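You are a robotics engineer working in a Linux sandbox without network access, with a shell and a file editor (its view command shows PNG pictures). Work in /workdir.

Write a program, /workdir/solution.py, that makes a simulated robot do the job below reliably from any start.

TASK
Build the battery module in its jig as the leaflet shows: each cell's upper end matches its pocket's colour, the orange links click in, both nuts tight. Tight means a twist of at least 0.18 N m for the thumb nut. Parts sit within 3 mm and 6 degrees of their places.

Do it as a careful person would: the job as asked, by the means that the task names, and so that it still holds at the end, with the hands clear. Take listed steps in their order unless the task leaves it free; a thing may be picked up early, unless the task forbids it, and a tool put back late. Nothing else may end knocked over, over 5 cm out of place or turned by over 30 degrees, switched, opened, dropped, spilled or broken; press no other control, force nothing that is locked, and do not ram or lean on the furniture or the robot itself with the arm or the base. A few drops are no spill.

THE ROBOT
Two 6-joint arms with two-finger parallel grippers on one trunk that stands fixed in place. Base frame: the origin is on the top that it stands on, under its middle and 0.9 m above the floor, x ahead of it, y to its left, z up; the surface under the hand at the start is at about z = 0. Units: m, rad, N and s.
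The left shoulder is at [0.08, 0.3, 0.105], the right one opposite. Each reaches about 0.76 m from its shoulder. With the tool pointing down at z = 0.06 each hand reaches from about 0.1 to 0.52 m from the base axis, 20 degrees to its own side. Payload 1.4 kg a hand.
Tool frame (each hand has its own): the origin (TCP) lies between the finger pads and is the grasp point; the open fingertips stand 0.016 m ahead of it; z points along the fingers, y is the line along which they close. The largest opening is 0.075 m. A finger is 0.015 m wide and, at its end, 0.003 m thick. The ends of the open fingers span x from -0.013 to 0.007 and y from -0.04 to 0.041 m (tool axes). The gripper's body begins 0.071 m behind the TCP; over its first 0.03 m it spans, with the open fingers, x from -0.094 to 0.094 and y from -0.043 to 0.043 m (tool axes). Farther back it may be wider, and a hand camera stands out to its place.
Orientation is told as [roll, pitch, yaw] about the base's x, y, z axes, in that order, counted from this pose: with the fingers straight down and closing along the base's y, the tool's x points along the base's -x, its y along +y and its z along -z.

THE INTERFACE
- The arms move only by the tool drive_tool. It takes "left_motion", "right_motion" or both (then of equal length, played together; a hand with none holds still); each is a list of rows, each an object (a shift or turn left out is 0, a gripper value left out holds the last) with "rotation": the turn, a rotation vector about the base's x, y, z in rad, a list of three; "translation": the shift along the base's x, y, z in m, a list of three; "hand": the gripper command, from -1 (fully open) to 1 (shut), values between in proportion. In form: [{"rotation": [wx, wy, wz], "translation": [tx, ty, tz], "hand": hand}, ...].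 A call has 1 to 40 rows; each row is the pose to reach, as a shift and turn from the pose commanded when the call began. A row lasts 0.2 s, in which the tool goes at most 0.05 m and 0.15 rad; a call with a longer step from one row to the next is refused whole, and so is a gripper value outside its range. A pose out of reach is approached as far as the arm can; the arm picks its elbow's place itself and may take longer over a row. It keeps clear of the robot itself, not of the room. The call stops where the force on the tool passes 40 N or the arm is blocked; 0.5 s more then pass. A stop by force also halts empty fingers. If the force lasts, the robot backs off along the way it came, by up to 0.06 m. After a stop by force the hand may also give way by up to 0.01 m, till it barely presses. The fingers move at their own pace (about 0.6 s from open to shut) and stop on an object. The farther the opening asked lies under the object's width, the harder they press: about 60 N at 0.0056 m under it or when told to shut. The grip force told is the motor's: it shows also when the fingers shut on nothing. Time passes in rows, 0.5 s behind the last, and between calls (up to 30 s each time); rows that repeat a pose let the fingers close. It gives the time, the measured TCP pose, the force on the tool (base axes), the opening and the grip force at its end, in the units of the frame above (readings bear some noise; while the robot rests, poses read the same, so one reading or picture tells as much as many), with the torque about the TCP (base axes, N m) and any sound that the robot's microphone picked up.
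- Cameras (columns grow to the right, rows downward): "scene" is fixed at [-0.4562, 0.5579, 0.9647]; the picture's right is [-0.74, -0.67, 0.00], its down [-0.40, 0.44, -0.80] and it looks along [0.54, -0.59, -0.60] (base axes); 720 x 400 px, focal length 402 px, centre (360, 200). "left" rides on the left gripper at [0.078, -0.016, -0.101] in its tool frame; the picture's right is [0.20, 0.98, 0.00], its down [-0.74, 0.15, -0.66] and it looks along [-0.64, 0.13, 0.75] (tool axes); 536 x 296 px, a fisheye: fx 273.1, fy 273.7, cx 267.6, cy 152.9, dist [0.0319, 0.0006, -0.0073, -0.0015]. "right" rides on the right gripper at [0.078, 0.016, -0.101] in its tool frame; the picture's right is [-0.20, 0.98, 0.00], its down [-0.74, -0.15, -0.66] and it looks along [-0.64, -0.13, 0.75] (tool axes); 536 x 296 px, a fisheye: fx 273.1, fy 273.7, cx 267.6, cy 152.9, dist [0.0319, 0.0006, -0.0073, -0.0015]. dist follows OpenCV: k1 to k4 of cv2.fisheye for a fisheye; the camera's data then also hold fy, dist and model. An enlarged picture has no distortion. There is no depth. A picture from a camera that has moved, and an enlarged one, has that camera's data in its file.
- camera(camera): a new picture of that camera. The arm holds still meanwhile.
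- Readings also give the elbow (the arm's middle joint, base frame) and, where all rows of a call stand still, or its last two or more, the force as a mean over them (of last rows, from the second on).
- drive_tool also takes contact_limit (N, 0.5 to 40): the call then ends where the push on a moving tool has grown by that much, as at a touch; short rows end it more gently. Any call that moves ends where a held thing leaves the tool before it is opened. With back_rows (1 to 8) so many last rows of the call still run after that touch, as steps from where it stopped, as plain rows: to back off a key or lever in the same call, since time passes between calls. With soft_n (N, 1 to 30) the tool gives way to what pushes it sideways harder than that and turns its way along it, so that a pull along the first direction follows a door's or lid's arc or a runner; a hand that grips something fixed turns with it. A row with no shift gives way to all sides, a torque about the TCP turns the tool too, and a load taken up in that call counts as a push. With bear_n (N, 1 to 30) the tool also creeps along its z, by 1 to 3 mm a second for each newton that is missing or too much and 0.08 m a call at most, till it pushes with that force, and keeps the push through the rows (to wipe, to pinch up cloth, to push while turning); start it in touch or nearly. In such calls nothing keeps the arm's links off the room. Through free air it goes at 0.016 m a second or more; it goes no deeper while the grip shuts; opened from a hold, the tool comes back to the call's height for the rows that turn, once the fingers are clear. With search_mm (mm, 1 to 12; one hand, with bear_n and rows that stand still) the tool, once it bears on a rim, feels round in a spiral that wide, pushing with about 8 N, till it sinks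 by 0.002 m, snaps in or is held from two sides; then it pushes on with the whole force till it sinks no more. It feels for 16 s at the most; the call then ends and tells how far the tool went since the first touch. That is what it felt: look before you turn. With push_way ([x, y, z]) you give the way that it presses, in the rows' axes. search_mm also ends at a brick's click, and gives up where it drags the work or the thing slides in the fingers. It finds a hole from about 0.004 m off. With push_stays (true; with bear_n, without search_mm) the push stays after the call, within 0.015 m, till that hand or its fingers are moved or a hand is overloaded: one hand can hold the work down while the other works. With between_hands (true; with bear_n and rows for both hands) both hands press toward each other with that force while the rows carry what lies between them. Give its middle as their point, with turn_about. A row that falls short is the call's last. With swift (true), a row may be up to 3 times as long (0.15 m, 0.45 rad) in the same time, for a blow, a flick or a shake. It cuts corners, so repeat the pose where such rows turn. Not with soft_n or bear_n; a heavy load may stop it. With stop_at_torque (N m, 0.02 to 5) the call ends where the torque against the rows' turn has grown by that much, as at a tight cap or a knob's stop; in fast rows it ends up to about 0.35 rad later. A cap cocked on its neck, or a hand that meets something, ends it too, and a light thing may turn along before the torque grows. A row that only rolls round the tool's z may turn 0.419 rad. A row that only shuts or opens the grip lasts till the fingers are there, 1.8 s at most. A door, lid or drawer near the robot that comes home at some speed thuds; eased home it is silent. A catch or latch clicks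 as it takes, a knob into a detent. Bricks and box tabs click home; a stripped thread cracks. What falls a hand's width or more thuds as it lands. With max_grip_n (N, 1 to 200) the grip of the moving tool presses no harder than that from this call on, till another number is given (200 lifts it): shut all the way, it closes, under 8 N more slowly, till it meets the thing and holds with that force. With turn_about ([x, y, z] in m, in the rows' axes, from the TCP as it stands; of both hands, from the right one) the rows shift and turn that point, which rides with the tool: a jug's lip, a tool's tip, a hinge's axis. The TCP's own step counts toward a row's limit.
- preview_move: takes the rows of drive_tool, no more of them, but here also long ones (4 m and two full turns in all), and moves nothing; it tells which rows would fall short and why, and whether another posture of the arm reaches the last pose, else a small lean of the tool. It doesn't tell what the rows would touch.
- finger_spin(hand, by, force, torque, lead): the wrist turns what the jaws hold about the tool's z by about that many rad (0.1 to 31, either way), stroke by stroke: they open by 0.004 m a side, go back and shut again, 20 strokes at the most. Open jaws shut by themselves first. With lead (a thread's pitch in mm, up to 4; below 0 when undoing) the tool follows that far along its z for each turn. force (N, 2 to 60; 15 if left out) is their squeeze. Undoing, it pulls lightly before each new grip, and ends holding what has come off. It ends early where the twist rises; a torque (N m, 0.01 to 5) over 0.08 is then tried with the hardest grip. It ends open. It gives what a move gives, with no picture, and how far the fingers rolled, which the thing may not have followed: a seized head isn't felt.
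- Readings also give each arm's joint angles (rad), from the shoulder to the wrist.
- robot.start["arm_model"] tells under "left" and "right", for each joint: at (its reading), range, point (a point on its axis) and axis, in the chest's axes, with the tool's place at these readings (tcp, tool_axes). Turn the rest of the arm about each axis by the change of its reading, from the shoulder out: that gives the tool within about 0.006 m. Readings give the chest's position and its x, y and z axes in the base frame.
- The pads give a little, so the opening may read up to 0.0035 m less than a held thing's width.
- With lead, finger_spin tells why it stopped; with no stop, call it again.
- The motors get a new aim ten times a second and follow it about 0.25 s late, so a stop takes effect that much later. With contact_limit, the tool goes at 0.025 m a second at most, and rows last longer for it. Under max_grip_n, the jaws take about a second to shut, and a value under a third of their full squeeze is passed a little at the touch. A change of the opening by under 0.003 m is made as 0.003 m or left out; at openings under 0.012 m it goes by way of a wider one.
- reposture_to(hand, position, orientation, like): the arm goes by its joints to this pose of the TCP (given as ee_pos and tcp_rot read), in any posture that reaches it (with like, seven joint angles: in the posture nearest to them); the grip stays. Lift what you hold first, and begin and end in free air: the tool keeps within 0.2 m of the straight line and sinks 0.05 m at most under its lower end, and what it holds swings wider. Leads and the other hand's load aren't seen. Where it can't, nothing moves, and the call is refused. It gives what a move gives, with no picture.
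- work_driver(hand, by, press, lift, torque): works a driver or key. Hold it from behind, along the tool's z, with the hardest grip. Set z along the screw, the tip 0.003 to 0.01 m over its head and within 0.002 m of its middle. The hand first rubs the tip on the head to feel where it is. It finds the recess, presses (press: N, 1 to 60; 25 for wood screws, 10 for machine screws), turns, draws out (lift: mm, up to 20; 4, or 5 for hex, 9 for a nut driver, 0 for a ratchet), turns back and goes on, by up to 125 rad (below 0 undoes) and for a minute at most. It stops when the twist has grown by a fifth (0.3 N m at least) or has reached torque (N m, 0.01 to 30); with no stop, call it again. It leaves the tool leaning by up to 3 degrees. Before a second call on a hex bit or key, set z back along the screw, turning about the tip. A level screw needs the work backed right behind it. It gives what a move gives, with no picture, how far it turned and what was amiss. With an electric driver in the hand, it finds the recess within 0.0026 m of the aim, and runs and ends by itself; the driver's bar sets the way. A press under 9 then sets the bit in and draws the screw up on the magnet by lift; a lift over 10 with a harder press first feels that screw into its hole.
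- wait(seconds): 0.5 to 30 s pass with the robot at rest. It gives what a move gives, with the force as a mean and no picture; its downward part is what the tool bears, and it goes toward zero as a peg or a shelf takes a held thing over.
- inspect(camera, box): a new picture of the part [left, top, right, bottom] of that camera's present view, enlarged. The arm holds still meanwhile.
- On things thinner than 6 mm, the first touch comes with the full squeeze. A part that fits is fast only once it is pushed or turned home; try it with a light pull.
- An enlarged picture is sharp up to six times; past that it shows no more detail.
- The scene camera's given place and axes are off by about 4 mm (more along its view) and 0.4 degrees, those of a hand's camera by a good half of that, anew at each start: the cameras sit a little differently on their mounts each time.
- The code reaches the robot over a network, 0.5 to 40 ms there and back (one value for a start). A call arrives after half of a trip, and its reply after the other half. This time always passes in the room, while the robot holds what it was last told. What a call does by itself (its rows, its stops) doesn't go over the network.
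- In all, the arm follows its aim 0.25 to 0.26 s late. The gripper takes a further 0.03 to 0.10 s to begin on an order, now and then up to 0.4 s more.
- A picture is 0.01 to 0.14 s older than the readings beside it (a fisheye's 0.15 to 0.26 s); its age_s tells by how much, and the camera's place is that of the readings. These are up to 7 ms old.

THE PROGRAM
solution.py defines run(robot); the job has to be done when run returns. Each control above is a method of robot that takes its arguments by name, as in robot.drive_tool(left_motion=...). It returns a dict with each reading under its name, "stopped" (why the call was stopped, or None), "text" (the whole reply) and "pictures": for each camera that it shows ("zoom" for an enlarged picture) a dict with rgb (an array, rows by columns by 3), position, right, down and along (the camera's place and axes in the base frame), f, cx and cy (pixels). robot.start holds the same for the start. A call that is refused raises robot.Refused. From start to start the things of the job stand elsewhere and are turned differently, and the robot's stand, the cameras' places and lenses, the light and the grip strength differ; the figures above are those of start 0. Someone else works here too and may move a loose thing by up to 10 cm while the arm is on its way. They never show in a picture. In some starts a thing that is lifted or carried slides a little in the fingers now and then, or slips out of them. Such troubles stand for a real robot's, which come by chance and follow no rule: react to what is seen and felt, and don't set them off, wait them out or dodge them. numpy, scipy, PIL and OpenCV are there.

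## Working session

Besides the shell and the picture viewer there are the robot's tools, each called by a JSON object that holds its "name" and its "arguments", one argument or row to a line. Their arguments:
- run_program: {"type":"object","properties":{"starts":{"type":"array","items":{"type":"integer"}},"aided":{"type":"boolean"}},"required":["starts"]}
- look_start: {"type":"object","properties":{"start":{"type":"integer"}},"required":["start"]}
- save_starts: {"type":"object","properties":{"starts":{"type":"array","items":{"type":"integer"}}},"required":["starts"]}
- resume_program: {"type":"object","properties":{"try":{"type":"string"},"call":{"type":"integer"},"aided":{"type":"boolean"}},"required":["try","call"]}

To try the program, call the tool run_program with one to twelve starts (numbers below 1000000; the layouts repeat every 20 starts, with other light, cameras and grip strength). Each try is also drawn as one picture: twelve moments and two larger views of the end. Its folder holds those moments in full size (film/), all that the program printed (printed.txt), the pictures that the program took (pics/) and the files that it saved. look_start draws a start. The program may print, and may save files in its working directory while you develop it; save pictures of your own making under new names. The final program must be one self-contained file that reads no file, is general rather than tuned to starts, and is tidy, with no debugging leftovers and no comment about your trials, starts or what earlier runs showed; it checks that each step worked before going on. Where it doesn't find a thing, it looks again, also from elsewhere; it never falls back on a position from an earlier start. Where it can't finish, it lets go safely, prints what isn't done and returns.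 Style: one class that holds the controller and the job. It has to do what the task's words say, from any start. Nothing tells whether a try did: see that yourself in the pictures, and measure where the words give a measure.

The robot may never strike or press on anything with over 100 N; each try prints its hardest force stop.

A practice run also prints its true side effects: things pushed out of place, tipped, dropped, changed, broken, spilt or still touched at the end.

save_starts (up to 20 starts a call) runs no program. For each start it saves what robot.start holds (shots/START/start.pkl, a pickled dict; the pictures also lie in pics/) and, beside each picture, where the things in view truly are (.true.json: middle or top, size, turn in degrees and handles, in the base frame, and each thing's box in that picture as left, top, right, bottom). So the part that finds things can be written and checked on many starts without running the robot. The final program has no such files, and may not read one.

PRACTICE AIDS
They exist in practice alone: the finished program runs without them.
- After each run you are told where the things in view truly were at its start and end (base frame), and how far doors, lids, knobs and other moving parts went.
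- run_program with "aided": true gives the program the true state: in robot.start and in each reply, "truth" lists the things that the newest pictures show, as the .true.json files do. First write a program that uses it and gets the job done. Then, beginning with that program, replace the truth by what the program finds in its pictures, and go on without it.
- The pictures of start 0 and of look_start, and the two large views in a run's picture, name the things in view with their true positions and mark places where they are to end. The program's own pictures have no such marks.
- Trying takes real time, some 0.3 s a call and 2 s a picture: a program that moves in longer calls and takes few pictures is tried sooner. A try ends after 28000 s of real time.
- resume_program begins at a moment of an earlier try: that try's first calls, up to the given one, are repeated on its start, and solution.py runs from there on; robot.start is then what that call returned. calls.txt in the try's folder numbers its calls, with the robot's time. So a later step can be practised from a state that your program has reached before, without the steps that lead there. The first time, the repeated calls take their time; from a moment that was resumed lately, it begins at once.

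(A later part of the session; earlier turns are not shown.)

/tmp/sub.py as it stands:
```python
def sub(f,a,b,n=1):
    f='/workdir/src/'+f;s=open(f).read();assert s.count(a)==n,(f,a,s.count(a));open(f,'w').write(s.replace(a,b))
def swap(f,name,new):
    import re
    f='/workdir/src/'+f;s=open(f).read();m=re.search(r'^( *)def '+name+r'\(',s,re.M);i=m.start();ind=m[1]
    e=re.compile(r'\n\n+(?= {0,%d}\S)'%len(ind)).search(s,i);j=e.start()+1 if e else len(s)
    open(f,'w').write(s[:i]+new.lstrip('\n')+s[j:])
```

```bash
cd /workdir/src; cat job.py
```

```text
    # ---- Finding things ----

    def viewpoint(self, hand, xy, yaw, ahead, height=TRAVEL):
        """The pose from which the camera has this place so far ahead of it."""
        camera = self.arms[hand].mount[:2, 3]
        return pose([*xy, height], yaw) @ pose(-camera - [ahead, 0])

    def inward_yaw(self, hand):
        """The yaw at which a hand's camera looks toward the other hand's side."""
        return -self.arms[hand].side * np.pi / 2

    def park(self, hand):
        stand = pose([250, self.arms[hand].side * 320, TRAVEL], self.inward_yaw(hand) / 2)
        if np.linalg.norm(gap(self.hand_pose(hand), stand) * [1, 1, 1, 100, 100, 100]) > 15:
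            self.travel(hand, stand)

    def make_way(self, hand):
        """Parks the other hand."""
        self.park(HANDS[hand == "left"])

    def prepare(self):
        """Calibrates the cameras, finds the module base, and calibrates both arms on it."""
        for hand in HANDS:
            self.move(hand, at_height(self.hand_pose(hand), TRAVEL), WIDEST)
            for x in (250, 200, 300):
                self.move(hand, pose([x, self.arms[hand].side * 300, TRAVEL]))
                if self.calibrate_mount(hand, self.look(hand)):
                    break
            else:
                raise RuntimeError(f"the {hand} camera does not show its fingers")
        for hand, place in ((hand, [x, self.arms[hand].side * y, TRAVEL])
                            for x in (260, 320, 200) for hand in HANDS for y in (200, 120, 40, 280, 360)):
            self.move(hand, pose(place))
            self.base = find_base(self.look(hand))
            if self.base is not None:
                break
            if abs(place[1]) == 360:
                self.park(hand)
        else:
            raise RuntimeError("the module base was not found")
        self.main, self.helper = HANDS if self.base[1, 3] > 0 else HANDS[::-1]
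        self.sight_base(self.main, [(0, 70), (0.45, 110), (-0.45, 60), (-1, 60), (-1.2, 150), (-0.7, 170)])
        self.sight_base(self.helper, [(-1, 220), (-1.2, 215), (-0.85, 200), (-1.1, 190), (-0.75, 225)])

    def sight_base(self, hand, stands):
        """Calibrates an arm from several stands, each a yaw in quarter turns and a distance."""
        for quarters, ahead in stands:
            self.move(hand, self.viewpoint(hand, self.base[:2, 3], -quarters * self.inward_yaw(hand), ahead))
            view = self.look(hand, apply(self.base, np.vstack([rod_points(xy, 15, POST_TOP, 35) for xy in STUDS])))
            base = find_base(view, self.base)
            if base is not None:
                self.calibrate_arm(hand, view, base)
        self.park(hand)
        if len(self.arms[hand].sightings) < 2:
            raise RuntimeError(f"the {hand} camera does not see the module base well enough")

    def on_module(self, placed):
        x, y, _ = apply(inverse(self.base), placed[:3, 3])
        return abs(x) < 42 and abs(y) < 108

    def in_work_area(self, placed):
        """Whether a place is near the jig, and not among the leaflet's pictures of parts."""
        x, y, _ = apply(inverse(self.base), placed[:3, 3])
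        return -210 < x < (LEAFLET[0, 0] - 8 if LEAFLET[0, 1] < y < LEAFLET[-1, 1] else 210)

    def astray(self, part):
        """Whether a loose part is anywhere but upright on the mat, with room for an upright hand."""
        return (lean_of(part.pose) > 6 * DEG or abs(part.pose[2, 3] - MAT) > 8 or self.on_module(part.pose)
                or self.taker(part) is None)

    def notice(self, view):
        """Enters the loose parts that a picture shows, and gives them."""
        seen = []
        for kind, count in KIT:
            fitted = [part.pose for part in self.fitted if part.kind is kind]
            anywhere = kind.name in self.upset
            for placed in find_parts(view, kind, anywhere) if len(fitted) < count else []:
                if self.on_module(placed) and not (anywhere and placed[2, 3] > MAT + 2.5):
                    continue
                if (distance(placed, view.camera) < 220 and self.in_work_area(placed)
                        and not any(coincide(view, kind, placed, other) for other in fitted)):
                    known = [part for part in self.lying(kind)
                             if distance(part.pose, placed) < 14 or anywhere and coincide(view, kind, part.pose, placed)]
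                    part = known[0] if known else SimpleNamespace(kind=kind)
                    part.pose = placed
                    self.loose += [] if known else [part]
                    seen.append(part)
        return seen

    def lying(self, kind):
        return [part for part in self.loose if part.kind is kind]

    def missing(self):
        return [kind for kind, count in KIT
                if len(self.lying(kind)) + sum(part.kind is kind for part in self.fitted) < count]

    def stands(self):
        """Hands and poses to look for parts from: round where one was last seen, then all over the bench."""
        hands = (self.main, self.helper)
        for hand, quarters in itertools.product(hands, (1, 0, 0.5, 1.5)) if self.last_seen is not None else []:
            stand = self.viewpoint(hand, self.last_seen, quarters * self.inward_yaw(hand), 70)
            if self.arms[hand].side * stand[1, 3] > -60 and self.reaches(hand, stand, 6 * DEG):
                yield hand, stand
        for places in ([(270, 330, 0), (360, 330, 1), (340, 130, 1)], [(260, 40, 0), (280, 200, 0), (330, 260, 0.5)],
                       [(210, 150, 0), (210, 380, 0), (300, 440, 0.5), (370, 230, 1), (340, 40, 0.7), (280, 250, 1)]):
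            for hand, (x, y, quarters) in itertools.product(hands, places):
                yield hand, pose([x, self.arms[hand].side * y, TRAVEL], quarters * self.inward_yaw(hand))

    def survey(self, kinds):
        """Looks over the bench, stand by stand, until no part of these kinds is missing."""
        for hand, stand in self.stands():
            if not any(kind in kinds for kind in self.missing()):
                break
            self.make_way(hand)
            self.travel(hand, stand, WIDEST)
            self.notice(self.look(hand))

    # ---- Planning ----

    def obstacles(self, skip=None):
        """Points on the upper edges of all that is known to stand on the bench."""
        if self.base is None:
            return np.zeros((0, 3))
        points = [rim_of(part.kind, part.pose) for part in self.loose + self.fitted if part is not skip]
        module = [oblong_edge(*corner, RED)[:, :3] for corner in ((39, 104, 10), (31, 72, POCKET_RIM))]
        module += [round_edge(xy, z, radius, RED)[:, :3] for xy in STUDS for z, radius in ((POST_TOP, 9), (STUD_TOP, 3))]
        return np.vstack(points + [apply(self.base, np.vstack(module))])

    def plan_grip(self, hand, kind, placed, opening, skip=None, lean=0.5 * DEG):
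        """The hand's pose for holding a part that stands here, clear of its neighbours, or None."""
        points, options = self.obstacles(skip), []
        for turn in np.arange(24) * 15 * DEG if kind.round else (-np.pi / 2, np.pi / 2):
            frame = upright(placed @ pose([0, 0, kind.grip], turn))
            room = clearance(points, frame, kind.span, opening)
            if room > -4:
                options.append((min(room, 5) - abs(yaw_of(frame) - self.inward_yaw(hand)) * (1 if kind.round else 4), frame))
        for _, frame in sorted(options, key=lambda option: -option[0]):
            if self.reaches(hand, frame, lean) and self.reaches(hand, raised(frame, 30), lean + 4 * DEG):
                return frame
        return None

    def plan_take(self, hand, part, lean=8 * DEG):
        """The hand's pose for taking a part from the mat, or None, also if that lies far on the other hand's side."""
        if self.arms[hand].side * part.pose[1, 3] < -100:
            return None
        return self.plan_grip(hand, part.kind, part.pose, part.kind.opening, part, lean)

    def taker(self, part):
        """The hand that can take a part from the mat, the nearer one if both can, or None."""
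        hands = sorted(HANDS, key=lambda hand: -self.arms[hand].side * part.pose[1, 3])
        return next((hand for hand in hands if self.plan_take(hand, part) is not None), None)

    def overhead(self, hand, frame):
        """The highest upright pose above this one, up to the travel height, in which the hand hardly leans."""
        for height in np.arange(max(TRAVEL, frame[2, 3] + 50), frame[2, 3] + 45, -12):
            if self.reaches(hand, at_height(upright(frame), height), 4 * DEG):
                return at_height(upright(frame), height)
        return raised(upright(frame), 45)

    def can_hold(self, hand, frame):
        """Whether the hand reaches this pose and the way to it, without going far to the other hand's side."""
        return self.arms[hand].side * frame[1, 3] > -100 and self.reaches(hand, frame, 2 * DEG) and all(
            self.reaches(hand, other, 8 * DEG) for other in (frame @ pose([0, 0, 30]), raised(frame, 45)))

    def plan_tipping(self, kind, placed, points):
        """The hand, hold and end pose that roll a part, lying between the hands, a quarter turn toward upright.

        The hand leans one way to take it and the other way to set it down; the part falls the last few degrees.
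        """
        roll, (x, y, _) = attitude(placed), apply(placed, pinch_point(kind))
        if not (-35 < x - self.base[0, 3] < 70 and abs(y) < 90 and abs(underside(kind, placed) - MAT) < 6 and roll):
            return None
        lean, short = np.array((35, 0) if kind in CELLS else (33, 16) if kind is LINK else (40, 7)) * DEG
        hold = hold_at(kind, roll, pinch_point(kind), lean, -np.pi / 2)
        end = pose([x, y, MAT], yaw_of(placed)) @ resting(kind, roll - np.pi / 2 + short)
        if all(clearance(points, frame @ hold, kind.span, kind.span + 9) > 2 for frame in (placed, end)):
            for hand in (self.helper, self.main):
                if self.can_hold(hand, placed @ hold) and self.can_hold(hand, end @ hold):
                    return hand, hold, end
        return None

    def plan_recovery(self, part):
        """The hand, hold and end pose that bring a stray part a step nearer to standing on the mat, or None.

        A part that is rolled over is first laid between the hands, and there tipped up.
        """
        kind, roll, side = part.kind, attitude(part.pose), self.arms[self.main].side
        points = np.vstack([self.obstacles(part), apply(self.base, LEAFLET)])
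        twins = [part.pose] + [part.pose @ pose(yaw=np.pi)] * (roll == np.pi)
        for placed in twins:
            tipping = self.plan_tipping(kind, placed, points)
            if tipping:
                part.pose = placed
                return tipping
        spots = (pose([self.base[0, 3] + x, side * y, MAT], (90 + side * way) * DEG) @ resting(kind, roll)
                 for x, way, y in itertools.product((-15, -5, -25), (20, 10, 30, 0, -10, -20), (-55, -45, -65, -35)))
        spots = [spot for spot in spots if self.plan_tipping(kind, spot, points)]
        options = [(min(clearance(points, part.pose @ hold, kind.span, kind.span + 9), 4), hold)
                   for hold in holds_for(kind, roll) if lean_of(part.pose @ hold) < 42 * DEG]
        options.sort(key=lambda option: 4 * lean_of(part.pose @ option[1]) - option[0] + self.dice.uniform(0, 2))
        for (room, hold), hand in itertools.product(options, (self.main, self.helper)):
            if room > -1.5 and self.can_hold(hand, part.pose @ hold):
                if not roll:
                    return hand, hold, None
                for spot in spots:
                    for end in [spot] + [spot @ pose(yaw=np.pi)] * (roll == np.pi):
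                        if self.can_hold(hand, end @ hold):
                            return hand, hold, end
        return None

    # ---- Taking and holding ----

    def track(self, hand, part, *freedoms):
        """Looks whether a part is still about where it was, and sharpens its pose."""
        view = self.look(hand)
        for freedom in freedoms:
            found = fit(view, look_of(part.kind, part.pose), part.pose, freedom)
            if found.share > part.kind.sure - 0.1:
                part.pose = found.pose
                return True
        return False

    def approach(self, hand, part, hold):
        """Goes over a loose part and finds it again. Gives the hold to take it with, or None."""
        planned, fallen = part.pose, hold is not None
        frame = planned @ hold if fallen else self.plan_take(hand, part)
        if frame is None:
            return self.forget(part)
        self.make_way(hand)
        self.travel(hand, self.overhead(hand, frame), WIDEST)
        seen = any(other is part for other in self.notice(self.look(hand)))
        if not seen and not self.track(hand, part, FALLEN if fallen else LYING):
            return self.forget(part)
        if fallen:
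            part.pose = part.pose @ pose(yaw=np.pi * (part.pose[:3, 0] @ planned[:3, 0] < 0))
            return hold if np.linalg.norm(gap(planned, part.pose)[3:]) < 20 * DEG else None
        frame = self.plan_take(hand, part)
        return None if frame is None or self.astray(part) else inverse(levelled(part.pose)) @ frame

    def take(self, hand, part, hold=None):
        """Takes a loose part; a stray one with the given hold. False if it is no longer there or is missed."""
        kind, fallen = part.kind, hold is not None
        opening = kind.span + 9 if fallen else kind.opening
        hold = self.approach(hand, part, hold)
        if hold is None:
            return False
        overhead = self.overhead(hand, part.pose @ hold)
        if abs(gap(self.hand_pose(hand), overhead)[5]) > 0.3:
            self.move(hand, overhead)
        clear = np.clip(rim_of(kind, inverse(hold))[:, 2].max(), None, 6) + FINGER_TIP + 8
        freedoms = [LYING] * (not fallen) + [FALLEN] * (kind.name in self.upset)
        for height in [clear + 22] * fallen + [clear, 0]:
            frame = levelled(part.pose) @ hold @ pose([0, 0, height])
            self.move(hand, frame, opening, 15)
            self.settle(hand, frame, 1.2, 2)
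            blocked = np.linalg.norm(gap(self.hand_pose(hand), frame)[:3]) > 7
            if blocked or not self.track(hand, part, *freedoms):
                self.withdraw(hand, overhead)
                self.forget(part)
                self.snags += blocked
                if self.snags > 3:
                    raise RuntimeError(f"something keeps the hand from the {kind.name}")
                return False
        self.settle(hand, levelled(part.pose) @ hold, 0.8, 3)
        self.pinch(hand)
        frame = self.hand_pose(hand)
        if abs(self.width(hand) - kind.span) > 5:
            self.grip(hand, opening)
            self.move(hand, overhead)
            return False
        self.forget(part)
        relative = inverse(frame) @ part.pose
        relative[1, 3] = 0
< truncated lines 275-358 >
...ned, spot = spot, self.free_spot(held.kind, spot) if end is None else end
            if np.allclose(planned, spot) and self.lay(hand, spot):
                return
        raise RuntimeError(f"the {held.kind.name} cannot be set down")

    def shift(self, part, hand, hold=None, end=None):
        """Takes a loose part and sets it down between the hands."""
        if self.take(hand, part, hold):
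            self.set_down(hand, end)

    def recover(self, kind):
        """Searches for what is missing of a kind, and works on one of its stray parts. False if none can be."""
        if kind in self.missing() or any(map(self.astray, self.lying(kind))):
            self.upset.add(kind.name)
            self.survey([kind])
        for part in filter(self.astray, self.lying(kind)):
            plan = self.plan_recovery(part)
            if plan:
                self.shift(part, *plan)
                return True
        return False

    def fetch(self, kind):
        """Gets a part of this kind into the main hand."""
        for _ in range(16):
            if self.recover(kind):
                continue
            parts = [part for part in self.lying(kind) if not self.astray(part)]
            if not parts:
                break
            part = min(parts, key=lambda part: distance(part.pose, self.base))
            if self.plan_take(self.main, part, 0.5 * DEG) is None:
                self.shift(part, self.taker(part))
                continue
            if kind in PLATES:
                self.study_module()
            if self.take(self.main, part):
                return
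        raise RuntimeError(f"no {kind.name} could be taken")

    # ---- Building ----

    def refine_base(self, view):
        """Sharpens the module's pose from what shows of the base, or of the topmost plate on it."""
        look, level, above = base_look, 0, self.fitted
        for i, part in enumerate(self.fitted):
            if part.kind in PLATES:
                look, level, above = part.kind.look, part.seat[2, 3], self.fitted[i + 1:]
        bodies = [apply(self.base, rod_points(xy, max(POST_TOP, self.stack_height() if level else 0), STUD_TOP, 3)) for xy in STUDS]
        for part in above:
            points = rim_of(part.kind, part.seat)
            bodies.append(apply(self.base, np.maximum(points, [-np.inf, -np.inf, POCKET_RIM])))
        held = self.arms[self.main].held
        bodies += [rim_of(held.kind, view.hand @ held.relative)] if held else []
        found = fit(without(view, *bodies), look, raised(self.base, level), (3, 3, 1.5, 0.3 * DEG, 0.3 * DEG, 1 * DEG), (8, 5, 3, 2))
        if found.count > 25 and found.share > 0.5:
            self.base = raised(found.pose, -level)
        return found.count > 25 and found.share > 0.5

    def stack_height(self):
        return max(part.seat[2, 3] + part.kind.face for part in self.fitted if part.kind in PLATES)

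    def let_go(self, seat, rest):
        """Lets go of the held part. True if it then shows at rest; else it counts as loose again."""
        part = SimpleNamespace(kind=self.arms[self.main].held.kind, seat=seat, pose=self.base @ rest)
        self.release(self.main)
        if self.track(self.main, part, LYING) and np.linalg.norm(gap(part.pose, self.base @ rest)[:3]) < 4:
            self.fitted.append(part)
            return True
        self.unseat(part)
        return False

    def unseat(self, part):
        self.fitted = [other for other in self.fitted if other is not part]
        self.loose.append(part)
        self.upset.add(part.kind.name)

    def align(self, seat, height, tolerance):
        """Brings the held part over its seat, by sight. False if it had to be set down, to be taken anew."""
        hand = self.main
        held = self.arms[hand].held
        for _ in range(4):
            self.move(hand, self.carrying(hand, raised(self.base @ seat, height)), stride=15)
            self.settle(hand, self.carrying(hand, raised(self.base @ seat, height)), tolerance, 3)
            view = self.look(hand)
            among_cells = seat[2, 3] + height < POCKET_FLOOR + CELL
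            if not among_cells and not self.gauge(hand, view):
                continue
            if held.kind not in PLATES:
                self.refine_base(view)
            goal = self.carrying(hand, raised(self.base @ seat, height))
            if not self.reaches(hand, self.carrying(hand, self.base @ seat), 2.5 * DEG):
                break
            if np.linalg.norm(gap(view.hand, goal)[:3]) < 4 and self.settle(hand, goal, tolerance):
                return True
        self.set_down(hand)
        return False

    def lower(self, place, margin=2.5):
        """Lowers the held part to a place on the module, with a light wiggle if it catches. True if it gets there."""
        hand = self.main
        self.move(hand, self.carrying(hand, raised(self.base @ place, -3)), stride=3)
        if self.held_height() > place[2, 3] + margin:
            caught, sway = self.held_height(), 4 if self.arms[hand].held.kind in PLATES else 2.2
            goal = self.carrying(hand, self.base @ at_height(place, caught - 5))
            self.follow(hand, [shifted(goal, [sway * np.cos(turn), sway * np.sin(turn), 0, 0, 0, DEG * np.sin(1.5 * turn)])
                               for turn in np.linspace(0, 4 * np.pi, 24)] + [goal])
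            if self.held_height() < caught - 2:
                self.move(hand, self.carrying(hand, raised(self.base @ place, -3)), stride=3)
        return self.held_height() < place[2, 3] + margin

    def insert_cell(self, seat):
        """Puts the held cell into a pocket. False if it has to be taken anew."""
        hand = self.main
        held = self.arms[hand].held
        frame = self.plan_grip(hand, held.kind, self.base @ seat, held.kind.span + 7)
        if frame is None:
            raise RuntimeError("there is no room for the fingers at a pocket")
        held.turn = yaw_of(frame) - yaw_of(self.base)
        self.travel(hand, self.carrying(hand, raised(self.base @ seat, CELL + 12)))
        for offset in SEARCH[:8]:
            aimed = seat @ pose(offset[:2])
            if not self.align(aimed, CELL + 12, 1.5) or not self.align(aimed, 19, 0.9):
                return False
            if self.lower(aimed):
                return self.let_go(seat, seat)
        raise RuntimeError("a cell does not go into its pocket")

    def insert_link(self, seat):
        """Sets the held link on its two cells and presses it in. False if it has to be taken anew."""
        hand = self.main
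        self.travel(hand, self.carrying(hand, raised(self.base @ seat, 30)))
        for offset in SEARCH[:8]:
            aimed = seat @ pose(offset[:2], offset[2])
            if not self.align(aimed, 6, 0.7):
                return False
            if self.lower(aimed, 2.2):
                return self.let_go(seat, seat) and self.press_link(self.fitted[-1])
        raise RuntimeError("a link does not go onto its cells")

    def press_link(self, link):
        """Presses a link's middle with the shut fingertips, harder and harder, till it is heard to snap in."""
        hand, snaps = self.main, self.snaps
        touch = upright(raised(link.pose, LINK.size[2] + FINGER_TIP))
        self.move(hand, raised(touch, 25), 0)
        self.move(hand, raised(touch, 5), stride=10)
        self.settle(hand, raised(touch, 5), 1.2, 3)
        self.move(hand, touch, stride=3)
        for force in (12, 20, 25, 30):
            if self.snaps == snaps:
                self.drive(hand, [np.zeros(6)] * 6, bear_n=force)
        for _ in range(3):
            if self.snaps == snaps and not self.readings["stopped"]:
                self.drive(hand, [np.r_[0, 0, -depth, 0, 0, 0] for depth in (1, 2, 3, 4, 4)])
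        self.withdraw(hand, raised(touch, 35))
        if self.snaps == snaps:
            self.unseat(link)
        return self.snaps > snaps

    def study_module(self):
        """With the hand still empty, sights the module from where a plate will hide it."""
        hand = self.main
        stand = upright(self.base) @ pose([0, 0, STUD_TOP + 24], self.inward_yaw(hand))
        self.make_way(hand)
        self.travel(hand, stand, WIDEST)
        self.move(hand, stand)
        self.settle(hand, stand, 1.5, 2)
        if not self.refine_base(self.look(hand)):
            raise RuntimeError("the module does not show as it should")

    def held_height(self):
        """How high the held part's underside is on the module, at its higher stud hole."""
        holes = np.c_[STUDS, [0, 0]] * (self.arms[self.main].held.kind in PLATES)
        return apply(inverse(upright(self.base)) @ self.held_pose(self.main), holes)[:, 2].max()

    def thread(self, seat):
        """Lowers the held plate or nut over the studs as far as it slides. False if it has to be taken anew."""
        hand = self.main
        held, tips = self.arms[hand].held, at_height(seat, STUD_TOP)
        rest = at_height(seat, THREAD_TOP) if held.kind is NUT else seat
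        held.turn = self.inward_yaw(hand) / 2 * held.kind.round
        self.travel(hand, self.carrying(hand, raised(self.base @ tips, 12)))
        if not self.align(tips, 12, 2):
            return False
        for offset in SEARCH:
            aimed = tips @ pose(offset[:2], offset[2])
            if not self.align(aimed, 3, 0.6):
                return False
            self.move(hand, self.carrying(hand, raised(self.base @ aimed, -7)), stride=2)
            if self.sunk_below(STUD_TOP - 3):
                if held.kind in PLATES:
                    self.move(hand, self.carrying(hand, self.base @ at_height(aimed, rest[2, 3] + 12)), stride=6)
                if self.lower(at_height(aimed, rest[2, 3])) and self.sunk_below(rest[2, 3] + 3):
                    return self.let_go(seat, rest)
        raise RuntimeError(f"the {held.kind.name} does not go over the studs")

    def sunk_below(self, height):
        """Whether a picture shows the held part below this height on the module."""
        return self.gauge(self.main, self.look(self.main)) and self.held_height() < height

    def tighten(self, nut, seated=False):
        """Runs a nut down with a light grip, then turns it on in small steps till the wrist feels it tight.

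        False if the nut is no longer on its stud.
        """
        hand, opening, firm = self.main, NUT.opening, 0
        yaws = [yaw for yaw in np.arange(170, -171, -10) * DEG
                if self.reaches(hand, pose(nut.pose[:3, 3] + [0, 0, NUT.grip], yaw))][1:-1]
        self.travel(hand, pose(nut.pose[:3, 3] + [0, 0, NUT.grip + 15], yaws[0]), opening)
        for _ in range(30):
            self.move(hand, pose(nut.pose[:3, 3] + [0, 0, NUT.grip + 1], yaws[0]), opening, 10)
            if not self.track(hand, nut, LYING):
                self.unseat(nut)
                return False
            place = nut.pose[:3, 3] + [0, 0, NUT.grip]
            low = nut.pose[2, 3] < (self.base @ nut.seat)[2, 3] + 3
            self.settle(hand, pose(place + [0, 0, 1], yaws[0]), 1, 2)
            self.grip(hand, 0, max_grip_n=TIGHTENING_GRIP if seated else RUNNING_GRIP)
            for yaw in np.linspace(yaws[0], yaws[-1], 45 if seated else 7 if low else 4)[1:]:
                slipped = (not self.move(hand, pose(place, yaw)) or distance(self.hand_pose(hand), nut.pose) > 3
                           or self.width(hand) < NUT.span - 2.5)
                self.twists.append(self.readings[hand + "_wrist_torque"][2])
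                twist = self.twists[-1] - np.median(self.twists[:18])
                firm += seated and not slipped and twist > TIGHT
                if low and not seated and (slipped or twist > 0.09):
                    seated = True
                    break
                if slipped or firm == 2:
                    break
            self.grip(hand, opening)
            if firm == 2:
                self.move(hand, raised(self.hand_pose(hand), 20), stride=10)
                return True
        raise RuntimeError("a thumb nut does not get tight")

    def build_in(self, kind, seat, insert):
        """Fetches a part and inserts it, again and again till it is in."""
        for _ in range(8):
            with contextlib.suppress(InterruptedError):
                self.fetch(kind)
                if insert(seat):
                    return
        raise RuntimeError(f"the {kind.name} does not stay in the fingers or in its place")

    def fit_cells(self):
        for index in (0, 2, 4, 6, 8, 1, 3, 5, 7, 9):
            self.build_in((RED_CELL, BLUE_CELL)[index % 2], pose([*POCKETS[index], POCKET_FLOOR]), self.insert_cell)

    def fit_holder(self):
        self.build_in(HOLDER, pose([0, 0, POST_TOP]), self.thread)

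    def fit_links(self):
        for y in POCKETS[:5, 1]:
            self.build_in(LINK, pose([0, y, LINK_SEAT]), self.insert_link)

    def fit_board(self):
        self.build_in(BOARD, pose([0, 0, HOLDER_TOP]), self.thread)

    def fit_lid(self):
        self.build_in(LID, pose([0, 0, HOLDER_TOP]), self.thread)

    def fit_nuts(self):
        for stud in STUDS:
            self.build_in(NUT, pose([*stud, LID_TOP]), lambda seat: self.thread(seat) and self.tighten(self.fitted[-1]))
        if not self.tighten(self.fitted[-2], seated=True):
            raise RuntimeError("the first thumb nut does not show on its stud")

    def find_kit(self):
        self.survey(KINDS)
        if self.missing():
            print("Not found so far:", ", ".join(kind.name for kind in self.missing()))

    def clear_hand(self, hand):
        """Sets down what a hand still holds, on the mat or else right where it is, and parks the hand."""
        with contextlib.suppress(RuntimeError, InterruptedError, self.robot.Refused):
            if self.arms[hand].held:
                self.set_down(hand)
        with contextlib.suppress(RuntimeError, InterruptedError, self.robot.Refused):
            if self.arms[hand].held:
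                depths = np.linspace(0, self.held_pose(hand)[2, 3] + 5, 40)
                self.drive(hand, [np.r_[0, 0, -depth, 0, 0, 0] for depth in depths], contact_limit=10)
                self.release(hand)
        with contextlib.suppress(RuntimeError, self.robot.Refused):
            self.park(hand)

    def build(self):
        steps = [("finding the base", self.prepare), ("finding the parts", self.find_kit), ("cells", self.fit_cells),
                 ("holder", self.fit_holder), ("links", self.fit_links), ("board", self.fit_board),
                 ("lid", self.fit_lid), ("nuts", self.fit_nuts)]
        try:
            while steps:
                steps[0][1]()
                steps.pop(0)
            print("The module is built and both nuts are tight.")
        except (RuntimeError, self.robot.Refused) as error:
            print(f"Stopped, since {error}. Not done: {', '.join(name for name, _ in steps)}.")
        for hand in sorted(HANDS, key=lambda hand: self.arms[hand].held is not None):
            self.clear_hand(hand)
```

```bash
cd /workdir/src; sed -n 272,362p job.py; cat tail.py mk.sh; ls /tmp/sub.py; grep -n "Harness\|class \|^def run" ../solution.py
```

```text
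        self.forget(part)
        relative = inverse(frame) @ part.pose
        relative[1, 3] = 0
        if kind.round and not attitude(part.pose):
            relative = relative @ pose(yaw=-yaw_of(relative))
        elif kind is not BOARD and not attitude(part.pose) and yaw_of(relative) * self.inward_yaw(hand) > 0:
            relative = relative @ pose(yaw=np.pi)
        self.arms[hand].held = SimpleNamespace(kind=kind, relative=relative, turn=0)
        self.move(hand, raised(levelled(frame), 30), stride=10)
        return True

    def forget(self, part):
        self.loose = [other for other in self.loose if other is not part]
        self.last_seen = part.pose[:2, 3]

    def gauge(self, hand, view):
        """Measures how the held part sits in the fingers, also after a slide. False if it does not show there."""
        held = self.arms[hand].held
        freedom = (2, 2, 1.5, 3 * DEG, 3 * DEG, 0.01 if held.kind.round else 2 * DEG)
        best = fit(view, held.kind.whole_look, view.hand @ held.relative, freedom)
        if best.share < 0.75:
            slides = [pose([x, 0, z], pitch=pitch * DEG) for x, z, pitch in
                      itertools.product((-5, 0, 5), (0, -4, -8, -12), (-14, -7, 0, 7, 14))]
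            other = max((fit(view, held.kind.whole_look, view.hand @ slide @ held.relative, freedom) for slide in slides),
                        key=lambda found: found.count)
            best = other if other.count > 1.2 * best.count else best
        if best.share > 0.55:
            held.relative = inverse(view.hand) @ best.pose
        return best.share > 0.55

    def release(self, hand):
        """Lets go of the held part and lifts the fingers off it. Only between cells do they open narrowly."""
        kind, self.arms[hand].held = self.arms[hand].held.kind, None
        self.grip(hand, kind.span + 7 if kind in CELLS else kind.opening)
        self.move(hand, raised(self.hand_pose(hand), 30), stride=10)

    def free_spot(self, kind, favourite=None):
        """A free place on the mat where both hands can take a part of this kind."""
        points, side = self.obstacles(), self.arms[self.main].side
        points, spots = points[np.linalg.norm(points[:, :2] - [290, 0], axis=1) < 260], []
        for x, y, yaw in itertools.product(range(240, 331, 10), range(-80, 21, 10), (0, -0.35, -0.7, -1.05)):
            spot = pose([x, side * y, MAT], side * yaw)
            room = (np.abs(apply(inverse(spot), points)[:, :2]) - kind.size[:2] / 2).max(1).min()
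            for hand in HANDS:
                frame = spot @ pose([0, 0, kind.grip], self.inward_yaw(hand))
                room = min(room, clearance(points, frame, kind.span, kind.opening))
            stretch = max(np.linalg.norm(spot[:2, 3] - arm.pivots[0, :2]) for arm in self.arms.values())
            bonus = 4 * (favourite is not None and np.allclose(spot, favourite))
            spots.append((min(room, 15) - max(stretch - 375, 0) / 5 + yaw + bonus, spot))
        for _, spot in sorted(spots, key=lambda option: -option[0]):
            if all(self.plan_grip(hand, kind, spot, kind.opening) is not None for hand in HANDS):
                return spot
        raise RuntimeError("there is no free place between the hands")

    def carrying(self, hand, placed):
        """The hand's pose that brings the held part to this place."""
        held = self.arms[hand].held
        return levelled(placed) @ pose(yaw=held.turn) @ inverse(held.relative)

    def held_pose(self, hand):
        return self.hand_pose(hand) @ self.arms[hand].held.relative

    def lay(self, hand, spot):
        """Lowers the held part to this place on the mat. True if it got there and was let go."""
        kind = self.arms[hand].held.kind
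        self.move(hand, self.carrying(hand, raised(spot, 15)))
        self.move(hand, self.carrying(hand, raised(spot, -4)), stride=5)
        self.gauge(hand, self.look(hand))
        placed = self.held_pose(hand)
        if underside(kind, placed) > MAT + 5:
            return False
        x, y, _ = apply(placed, [0, 0, kind.size[2] / 2])
        self.loose.append(SimpleNamespace(kind=kind, pose=pose([x, y, MAT], yaw_of(placed)) @ resting(kind, attitude(placed))))
        self.release(hand)
        return True

    def set_down(self, hand, end=None):
        """Sets the held part down on the mat: at the given pose, or else upright where both hands reach it."""
        held = self.arms[hand].held
        held.turn = self.inward_yaw(hand) * (held.kind.round and end is None)
        spot = self.free_spot(held.kind) if end is None else end
        for _ in range(5):
            self.travel(hand, self.carrying(hand, raised(spot, 45)))
            view = self.look(hand)
            self.gauge(hand, view)
            self.notice(without(view, rim_of(held.kind, self.held_pose(hand))))
            planned, spot = spot, self.free_spot(held.kind, spot) if end is None else end
            if np.allclose(planned, spot) and self.lay(hand, spot):
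                return
        raise RuntimeError(f"the {held.kind.name} cannot be set down")



def run(robot):
    ModuleBuilder(robot).build()
#!/bin/bash
cd /workdir/src; cat core.py ctl.py "$@" > ../solution.py; python3 -m py_compile ../solution.py
/tmp/sub.py
605:class ModuleBuilder:
1516:class Dev(ModuleBuilder):
1519:        class Wrap:
1627:def run(robot):
1631:    class R:
```

```bash
cd /workdir/src; cat ctl.py
```

```text
class ModuleBuilder:
    """Drives the two arms and does the job."""

    def __init__(self, robot):
        self.robot = robot
        self.readings = robot.start
        self.arms = {hand: self.new_arm(hand) for hand in HANDS}
        self.base = None
        self.main, self.helper = HANDS
        self.loose, self.fitted = [], []
        self.upset, self.last_seen = set(), None
        self.dice = np.random.default_rng(0)
        self.snaps, self.snags, self.twists = 0, 0, []

    # ---- Kinematics ----

    def new_arm(self, hand):
        start = self.robot.start
        model, picture = start["arm_model"][hand], start["pictures"][hand]
        chest = np.array(start["chest position"])
        axes = np.array(model["axis"])[JOINTS]
        tool, camera = pose(1000 * (chest + model["tcp"])), pose(1000 * np.array(picture["position"]))
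        tool[:3, :3] = Rotation.from_matrix(np.array(model["tool_axes"]).T * [-1, 1, -1]).as_matrix()
        camera[:3, :3] = Rotation.from_matrix(np.c_[picture["right"], picture["down"], picture["along"]]).as_matrix()
        limits = np.array(model["range"])[JOINTS] + [0.03, -0.03]
        limits[2, 0] = STRAIGHTEST_ELBOW
        return SimpleNamespace(
            axes=axes / np.linalg.norm(axes, axis=1)[:, None], pivots=1000 * (chest + np.array(model["point"])[JOINTS]),
            home=np.array(model["at"])[JOINTS], limits=limits, tool=tool,
            mount=inverse(self.read_pose(hand)) @ camera, offsets=np.zeros(6), shift=np.zeros(3),
            aim=self.read_pose(hand), rests=1, sightings=[], held=None, side=1 if hand == "left" else -1,
            lens=(picture["f"], [picture["cx"], picture["cy"]], picture["rgb"].shape[1::-1]))

    def read_pose(self, hand):
        roll, pitch, yaw = self.readings[hand + "_tcp_rot"]
        return pose(1000 * np.array(self.readings[hand + "_ee_pos"]), yaw, roll, pitch)

    def read_joints(self, hand):
        return np.array(self.readings[hand + "_joint angles"])[JOINTS]

    def width(self, hand):
        return 1000 * self.readings[hand + "_width"]

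    def chain(self, hand, joints):
        """The hand's pose at these joint angles, and its Jacobian."""
        arm, frame, axes, pivots = self.arms[hand], np.eye(4), [], []
        for axis, pivot, angle in zip(arm.axes, arm.pivots, joints - arm.home):
            axes.append(frame[:3, :3] @ axis)
            pivots.append(apply(frame, pivot))
            link = from_twist(np.r_[pivot, angle * axis])
            link[:3, 3] -= link[:3, :3] @ pivot
            frame = frame @ link
        frame = frame @ arm.tool
        return frame, np.c_[np.cross(axes, frame[:3, 3] - np.array(pivots)), axes].T

    def correction(self, hand, joints):
        """What turns a pose as read into the true one, in this posture."""
        arm = self.arms[hand]
        return pose(arm.shift) @ self.chain(hand, joints + arm.offsets)[0] @ inverse(self.chain(hand, joints)[0])

    def hand_pose(self, hand):
        return self.correction(hand, self.read_joints(hand)) @ self.read_pose(hand)

    def solve(self, hand, goal, joints=None):
        """Joint readings that bring the hand to the goal, and the pose reached: at a limit it leans."""
        arm = self.arms[hand]
        limits = arm.limits.T.copy()
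        limits[1, 3] -= WRIST_SAG * np.sin(lean_of(goal))
        joints = np.clip(self.read_joints(hand) if joints is None else joints, *limits)
        weights = np.array([1, 1, 1, 30, 30, 100])
        for _ in range(25):
            frame, jacobian = self.chain(hand, joints + arm.offsets)
            frame = shifted(frame, arm.shift)
            step = lsq_linear(weights[:, None] * jacobian, weights * gap(frame, goal),
                              np.clip(limits - joints, -0.4, 0.4), method="bvls").x
            if np.abs(step).max() < 2e-5:
                break
            joints = joints + step
        return joints, frame

    def reaches(self, hand, goal, lean=0.5 * DEG):
        miss = gap(self.solve(hand, goal, self.arms[hand].home)[1], goal)
        return np.linalg.norm(miss[:3]) < 1 and np.linalg.norm(miss[3:5]) < lean and abs(miss[5]) < 0.5 * DEG + lean / 4

    # ---- Motion ----

    def drive(self, hand, changes, opening=None, **options):
        """Plays rows, each a shift and turn from the commanded pose, and keeps track of that pose.

        Raises InterruptedError if the held part has left the fingers.
        """
        arm = self.arms[hand]
        rows = [{"translation": [float(v) / 1000 for v in change[:3]], "rotation": [float(v) for v in change[3:]]}
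                for change in changes]
        if opening is not None:
            rows[0]["hand"] = float(np.clip(1 - 2 * opening / WIDEST, -1, 1))
        self.readings = self.robot.drive_tool(**{hand + "_motion": rows}, **options)
        whole = not self.readings["stopped"] and "out of reach" not in self.readings["text"]
        arm.aim = shifted(arm.aim, changes[-1])
        if not whole:
            self.reset_aim(hand)
        self.snaps += "snap" in self.readings["text"]
        if arm.held and (self.width(hand) < arm.held.kind.span - 6 or "left the tool" in self.readings["text"]):
            self.upset.add(arm.held.kind.name)
            self.last_seen, arm.held = self.hand_pose(hand)[:2, 3], None
            self.move(hand, raised(self.hand_pose(hand), 25))
            raise InterruptedError
        return whole

    def reset_aim(self, hand):
        """Takes the pose as read for the commanded one, after a stop or a push has shifted that unseen."""
        self.arms[hand].aim, self.arms[hand].rests = self.read_pose(hand), 0

    def refine_aim(self, hand):
        """In free air the hand comes to rest, on average, where it is commanded."""
        arm = self.arms[hand]
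        slack = gap(arm.aim, self.read_pose(hand))
        arm.rests = 1 if np.linalg.norm(slack[:3]) > 11 else min(arm.rests + 1, 8)
        arm.aim = shifted(arm.aim, slack / arm.rests)

    def withdraw(self, hand, goal):
        """Goes from a push to a pose in free air."""
        for _ in range(4):
            self.move(hand, goal, stride=10)
            self.reset_aim(hand)
            if self.hand_pose(hand)[2, 3] > goal[2, 3] - 5:
                return
        raise RuntimeError(f"the {hand} hand does not come clear")

    def follow(self, hand, frames, opening=None):
        """Leads the hand through these poses and comes to rest. False if it was stopped."""
        arm, joints = self.arms[hand], self.read_joints(hand)
        slack, aims = gap(self.read_pose(hand), arm.aim), [arm.aim]
        for i, frame in enumerate(frames, 1):
            joints, reached = self.solve(hand, frame, joints)
            aim = shifted(inverse(self.correction(hand, joints)) @ reached, (1 - i / len(frames)) * slack)
            step, last = gap(aims[-1], aim), aims[-1]
            count = int(max(np.linalg.norm(step[:3]) / 45, np.linalg.norm(step[3:]) / 0.14)) + 1
            aims += [shifted(last, step * (k + 1) / count) for k in range(count)]
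        aims = aims[1:] + aims[-1:] * 2
        return all(self.drive(hand, [gap(arm.aim, aim) for aim in aims[first:first + 40]], opening)
                   for first in range(0, len(aims), 40))

    def move(self, hand, goal, opening=None, stride=30):
        return self.follow(hand, between(self.hand_pose(hand), goal, stride, self.inward_yaw(hand) / 2)[1:], opening)

    def route(self, hand, goal):
        """Poses that lead over all that stands on the way, to the goal or above it."""
        held, points = self.arms[hand].held, self.obstacles()
        hang, radius = FINGER_TIP, 55
        if held:
            corners = np.vstack([rim_of(held.kind, pose(-frame[:3, 3]) @ frame @ held.relative)
                                 for frame in (self.hand_pose(hand), goal)])
            hang, radius = max(hang, -corners[:, 2].min()), max(radius, np.linalg.norm(corners[:, :2], axis=1).max() + 15)
        frames, heights = between(self.hand_pose(hand), goal, 25, self.inward_yaw(hand) / 2), []
        for frame in frames:
            away = np.linalg.norm(points[:, :2] - frame[:2, 3], axis=1)
            tops = (points[:, 2] - np.clip(away - radius, 0, 60))[away < radius + 90]
            heights.append(max(frame[2, 3], tops.max(initial=MAT + 20) + hang + 15 + 70 * np.sin(lean_of(levelled(frame)))))
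        heights = np.minimum(np.maximum.accumulate(heights), np.maximum.accumulate(heights[::-1])[::-1])
        heights[:-1] = np.maximum(heights[:-1], heights[1:])
        return [at_height(frame, z) for frame, z in zip(frames, heights)]

    def travel(self, hand, goal, opening=None):
        """Rises, crosses over, and stops at or above the goal."""
        for _ in range(5):
            frames = self.route(hand, goal)
            if frames[0][2, 3] > self.hand_pose(hand)[2, 3] + 4 and not self.move(hand, frames[0]):
                continue
            self.follow(hand, frames[1:], opening)
            self.refine_aim(hand)
            if np.linalg.norm(gap(self.hand_pose(hand), frames[-1])[:3]) < 10:
                return
        raise RuntimeError(f"the {hand} hand does not get where it is sent")

    def grip(self, hand, opening, **options):
        self.drive(hand, [np.zeros(6)] * 2, opening, **options)

    def pinch(self, hand):
        """Shuts the fingers, with the command brought down to the hand so that it does not creep up meanwhile."""
        surplus = max(gap(self.read_pose(hand), self.arms[hand].aim)[2] - 1, 0)
        self.drive(hand, [np.r_[0, 0, -surplus, 0, 0, 0]] * 2, 0, max_grip_n=GRIP_FORCE)

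    def settle(self, hand, goal, tolerance=0.6, tries=5):
        """Works off what friction leaves between the hand and the goal. False if something is in the way."""
        goal = self.solve(hand, goal)[1]
        for attempt in range(tries + 1):
            miss = gap(self.hand_pose(hand), goal)
            size = max(np.linalg.norm(miss[:3] * [1, 1, 0.6]), 80 * np.linalg.norm(miss[3:]))
            if size < tolerance or size > 10 or attempt == tries:
                return size < 3.5
            self.drive(hand, [miss] * 2)

    # ---- Vision ----

    def look(self, hand, points=None):
        """A picture from the hand's camera, enlarged round these points if there are any."""
        box = WIDE_BOX
        if points is not None:
            focal, centre, size = self.arms[hand].lens
            seen = apply(inverse(self.hand_pose(hand) @ self.arms[hand].mount), points)
            radius = np.linalg.norm(seen[:, :2], axis=1, keepdims=True)
            pixels = seen[:, :2] / radius * np.arctan2(radius, seen[:, 2:]) * 1.01 * focal + centre
            low, high = pixels.min(0) - 8, pixels.max(0) + 8
            if (low > 0).all() and (high < size).all():
                box = [int(value) for value in (*low, *high)]
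        return self.new_view(hand, self.robot.inspect(camera=hand, box=box)["pictures"]["zoom"])

    def new_view(self, hand, picture):
        frame = self.hand_pose(hand)
        camera = frame @ self.arms[hand].mount
        view = SimpleNamespace(rgb=cv2.GaussianBlur(picture["rgb"].astype(np.float32), (0, 0), 0.7),
                               focal=picture["f"], centre=np.array([picture["cx"], picture["cy"]]) - 0.5,
                               camera=camera, inward=inverse(camera), hand=frame,
                               hidden=np.zeros(picture["rgb"].shape[:2], np.uint8))
        bodies = [[(x, y, z) for x in (-8, 94) for y in (-43, 43) for z in (66, 90)]]
        for side in (-1, 1):
            for part in (FINGER[:4], FINGER[3:]):
                bodies.append([(x, side * (self.width(hand) / 2 + y), z) for z, front, inner, outer in part
                               for x, y in ((front, inner), (FINGER_BACK, inner), (FINGER_BACK, outer))])
        return without(view, *(apply(frame, body) for body in bodies))

    def calibrate_mount(self, hand, view):
        """Finds the camera's true place on the hand from the outline of the open fingers."""
        view.hidden[:] = 0
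        freedom = (4, 4, 4, 0.3 * DEG, 0.3 * DEG, 0.3 * DEG)
        best = max((fit(view, finger_look, view.hand @ pose([0, y, z]), freedom, (14, 8, 4, 2))
                    for y in (-4, 0, 4) for z in (-6, 0, 6)), key=lambda found: found.count)
        if best.share > 0.7:
            self.arms[hand].mount = inverse(best.pose) @ view.camera
        return best.share > 0.7

    def calibrate_arm(self, hand, view, base):
        """Adds a sighting of the module base and fits the joints' offsets to all of this arm's sightings."""
        arm = self.arms[hand]
        arm.sightings.append((self.read_joints(hand), self.read_pose(hand), inverse(view.hand) @ base))
        anchored = any(other.sightings for other in self.arms.values() if other is not arm)
        anchor = self.base if anchored else base
        offsets = np.array([1.0 if anchored else 0.01, 0.7, 0.7, 2.5, 2.5, 2.5]) * DEG
        spread = np.r_[offsets, [15, 15, 8] if anchored else [0.1, 0.1, 8], [0.01, 0.01, 1e-4] if anchored else [50, 50, 1]]
        noise = np.array([1, 1, 0.7, 0.25 * DEG, 0.25 * DEG, 0.6 * DEG])

        def misses(values):
            arm.offsets, arm.shift = values[:6], values[6:9]
            placed = pose(np.r_[anchor[:2, 3] + values[9:11], MAT], yaw_of(anchor) + values[11])
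            return np.concatenate([gap(self.correction(hand, joints) @ read @ seen, placed) / noise
                                   for joints, read, seen in arm.sightings] + [values / spread])

        values = least_squares(misses, np.zeros(12), x_scale=spread).x
        arm.offsets, arm.shift = values[:6], values[6:9]
        self.base = pose(np.r_[anchor[:2, 3] + values[9:11], MAT], yaw_of(anchor) + values[11])
```

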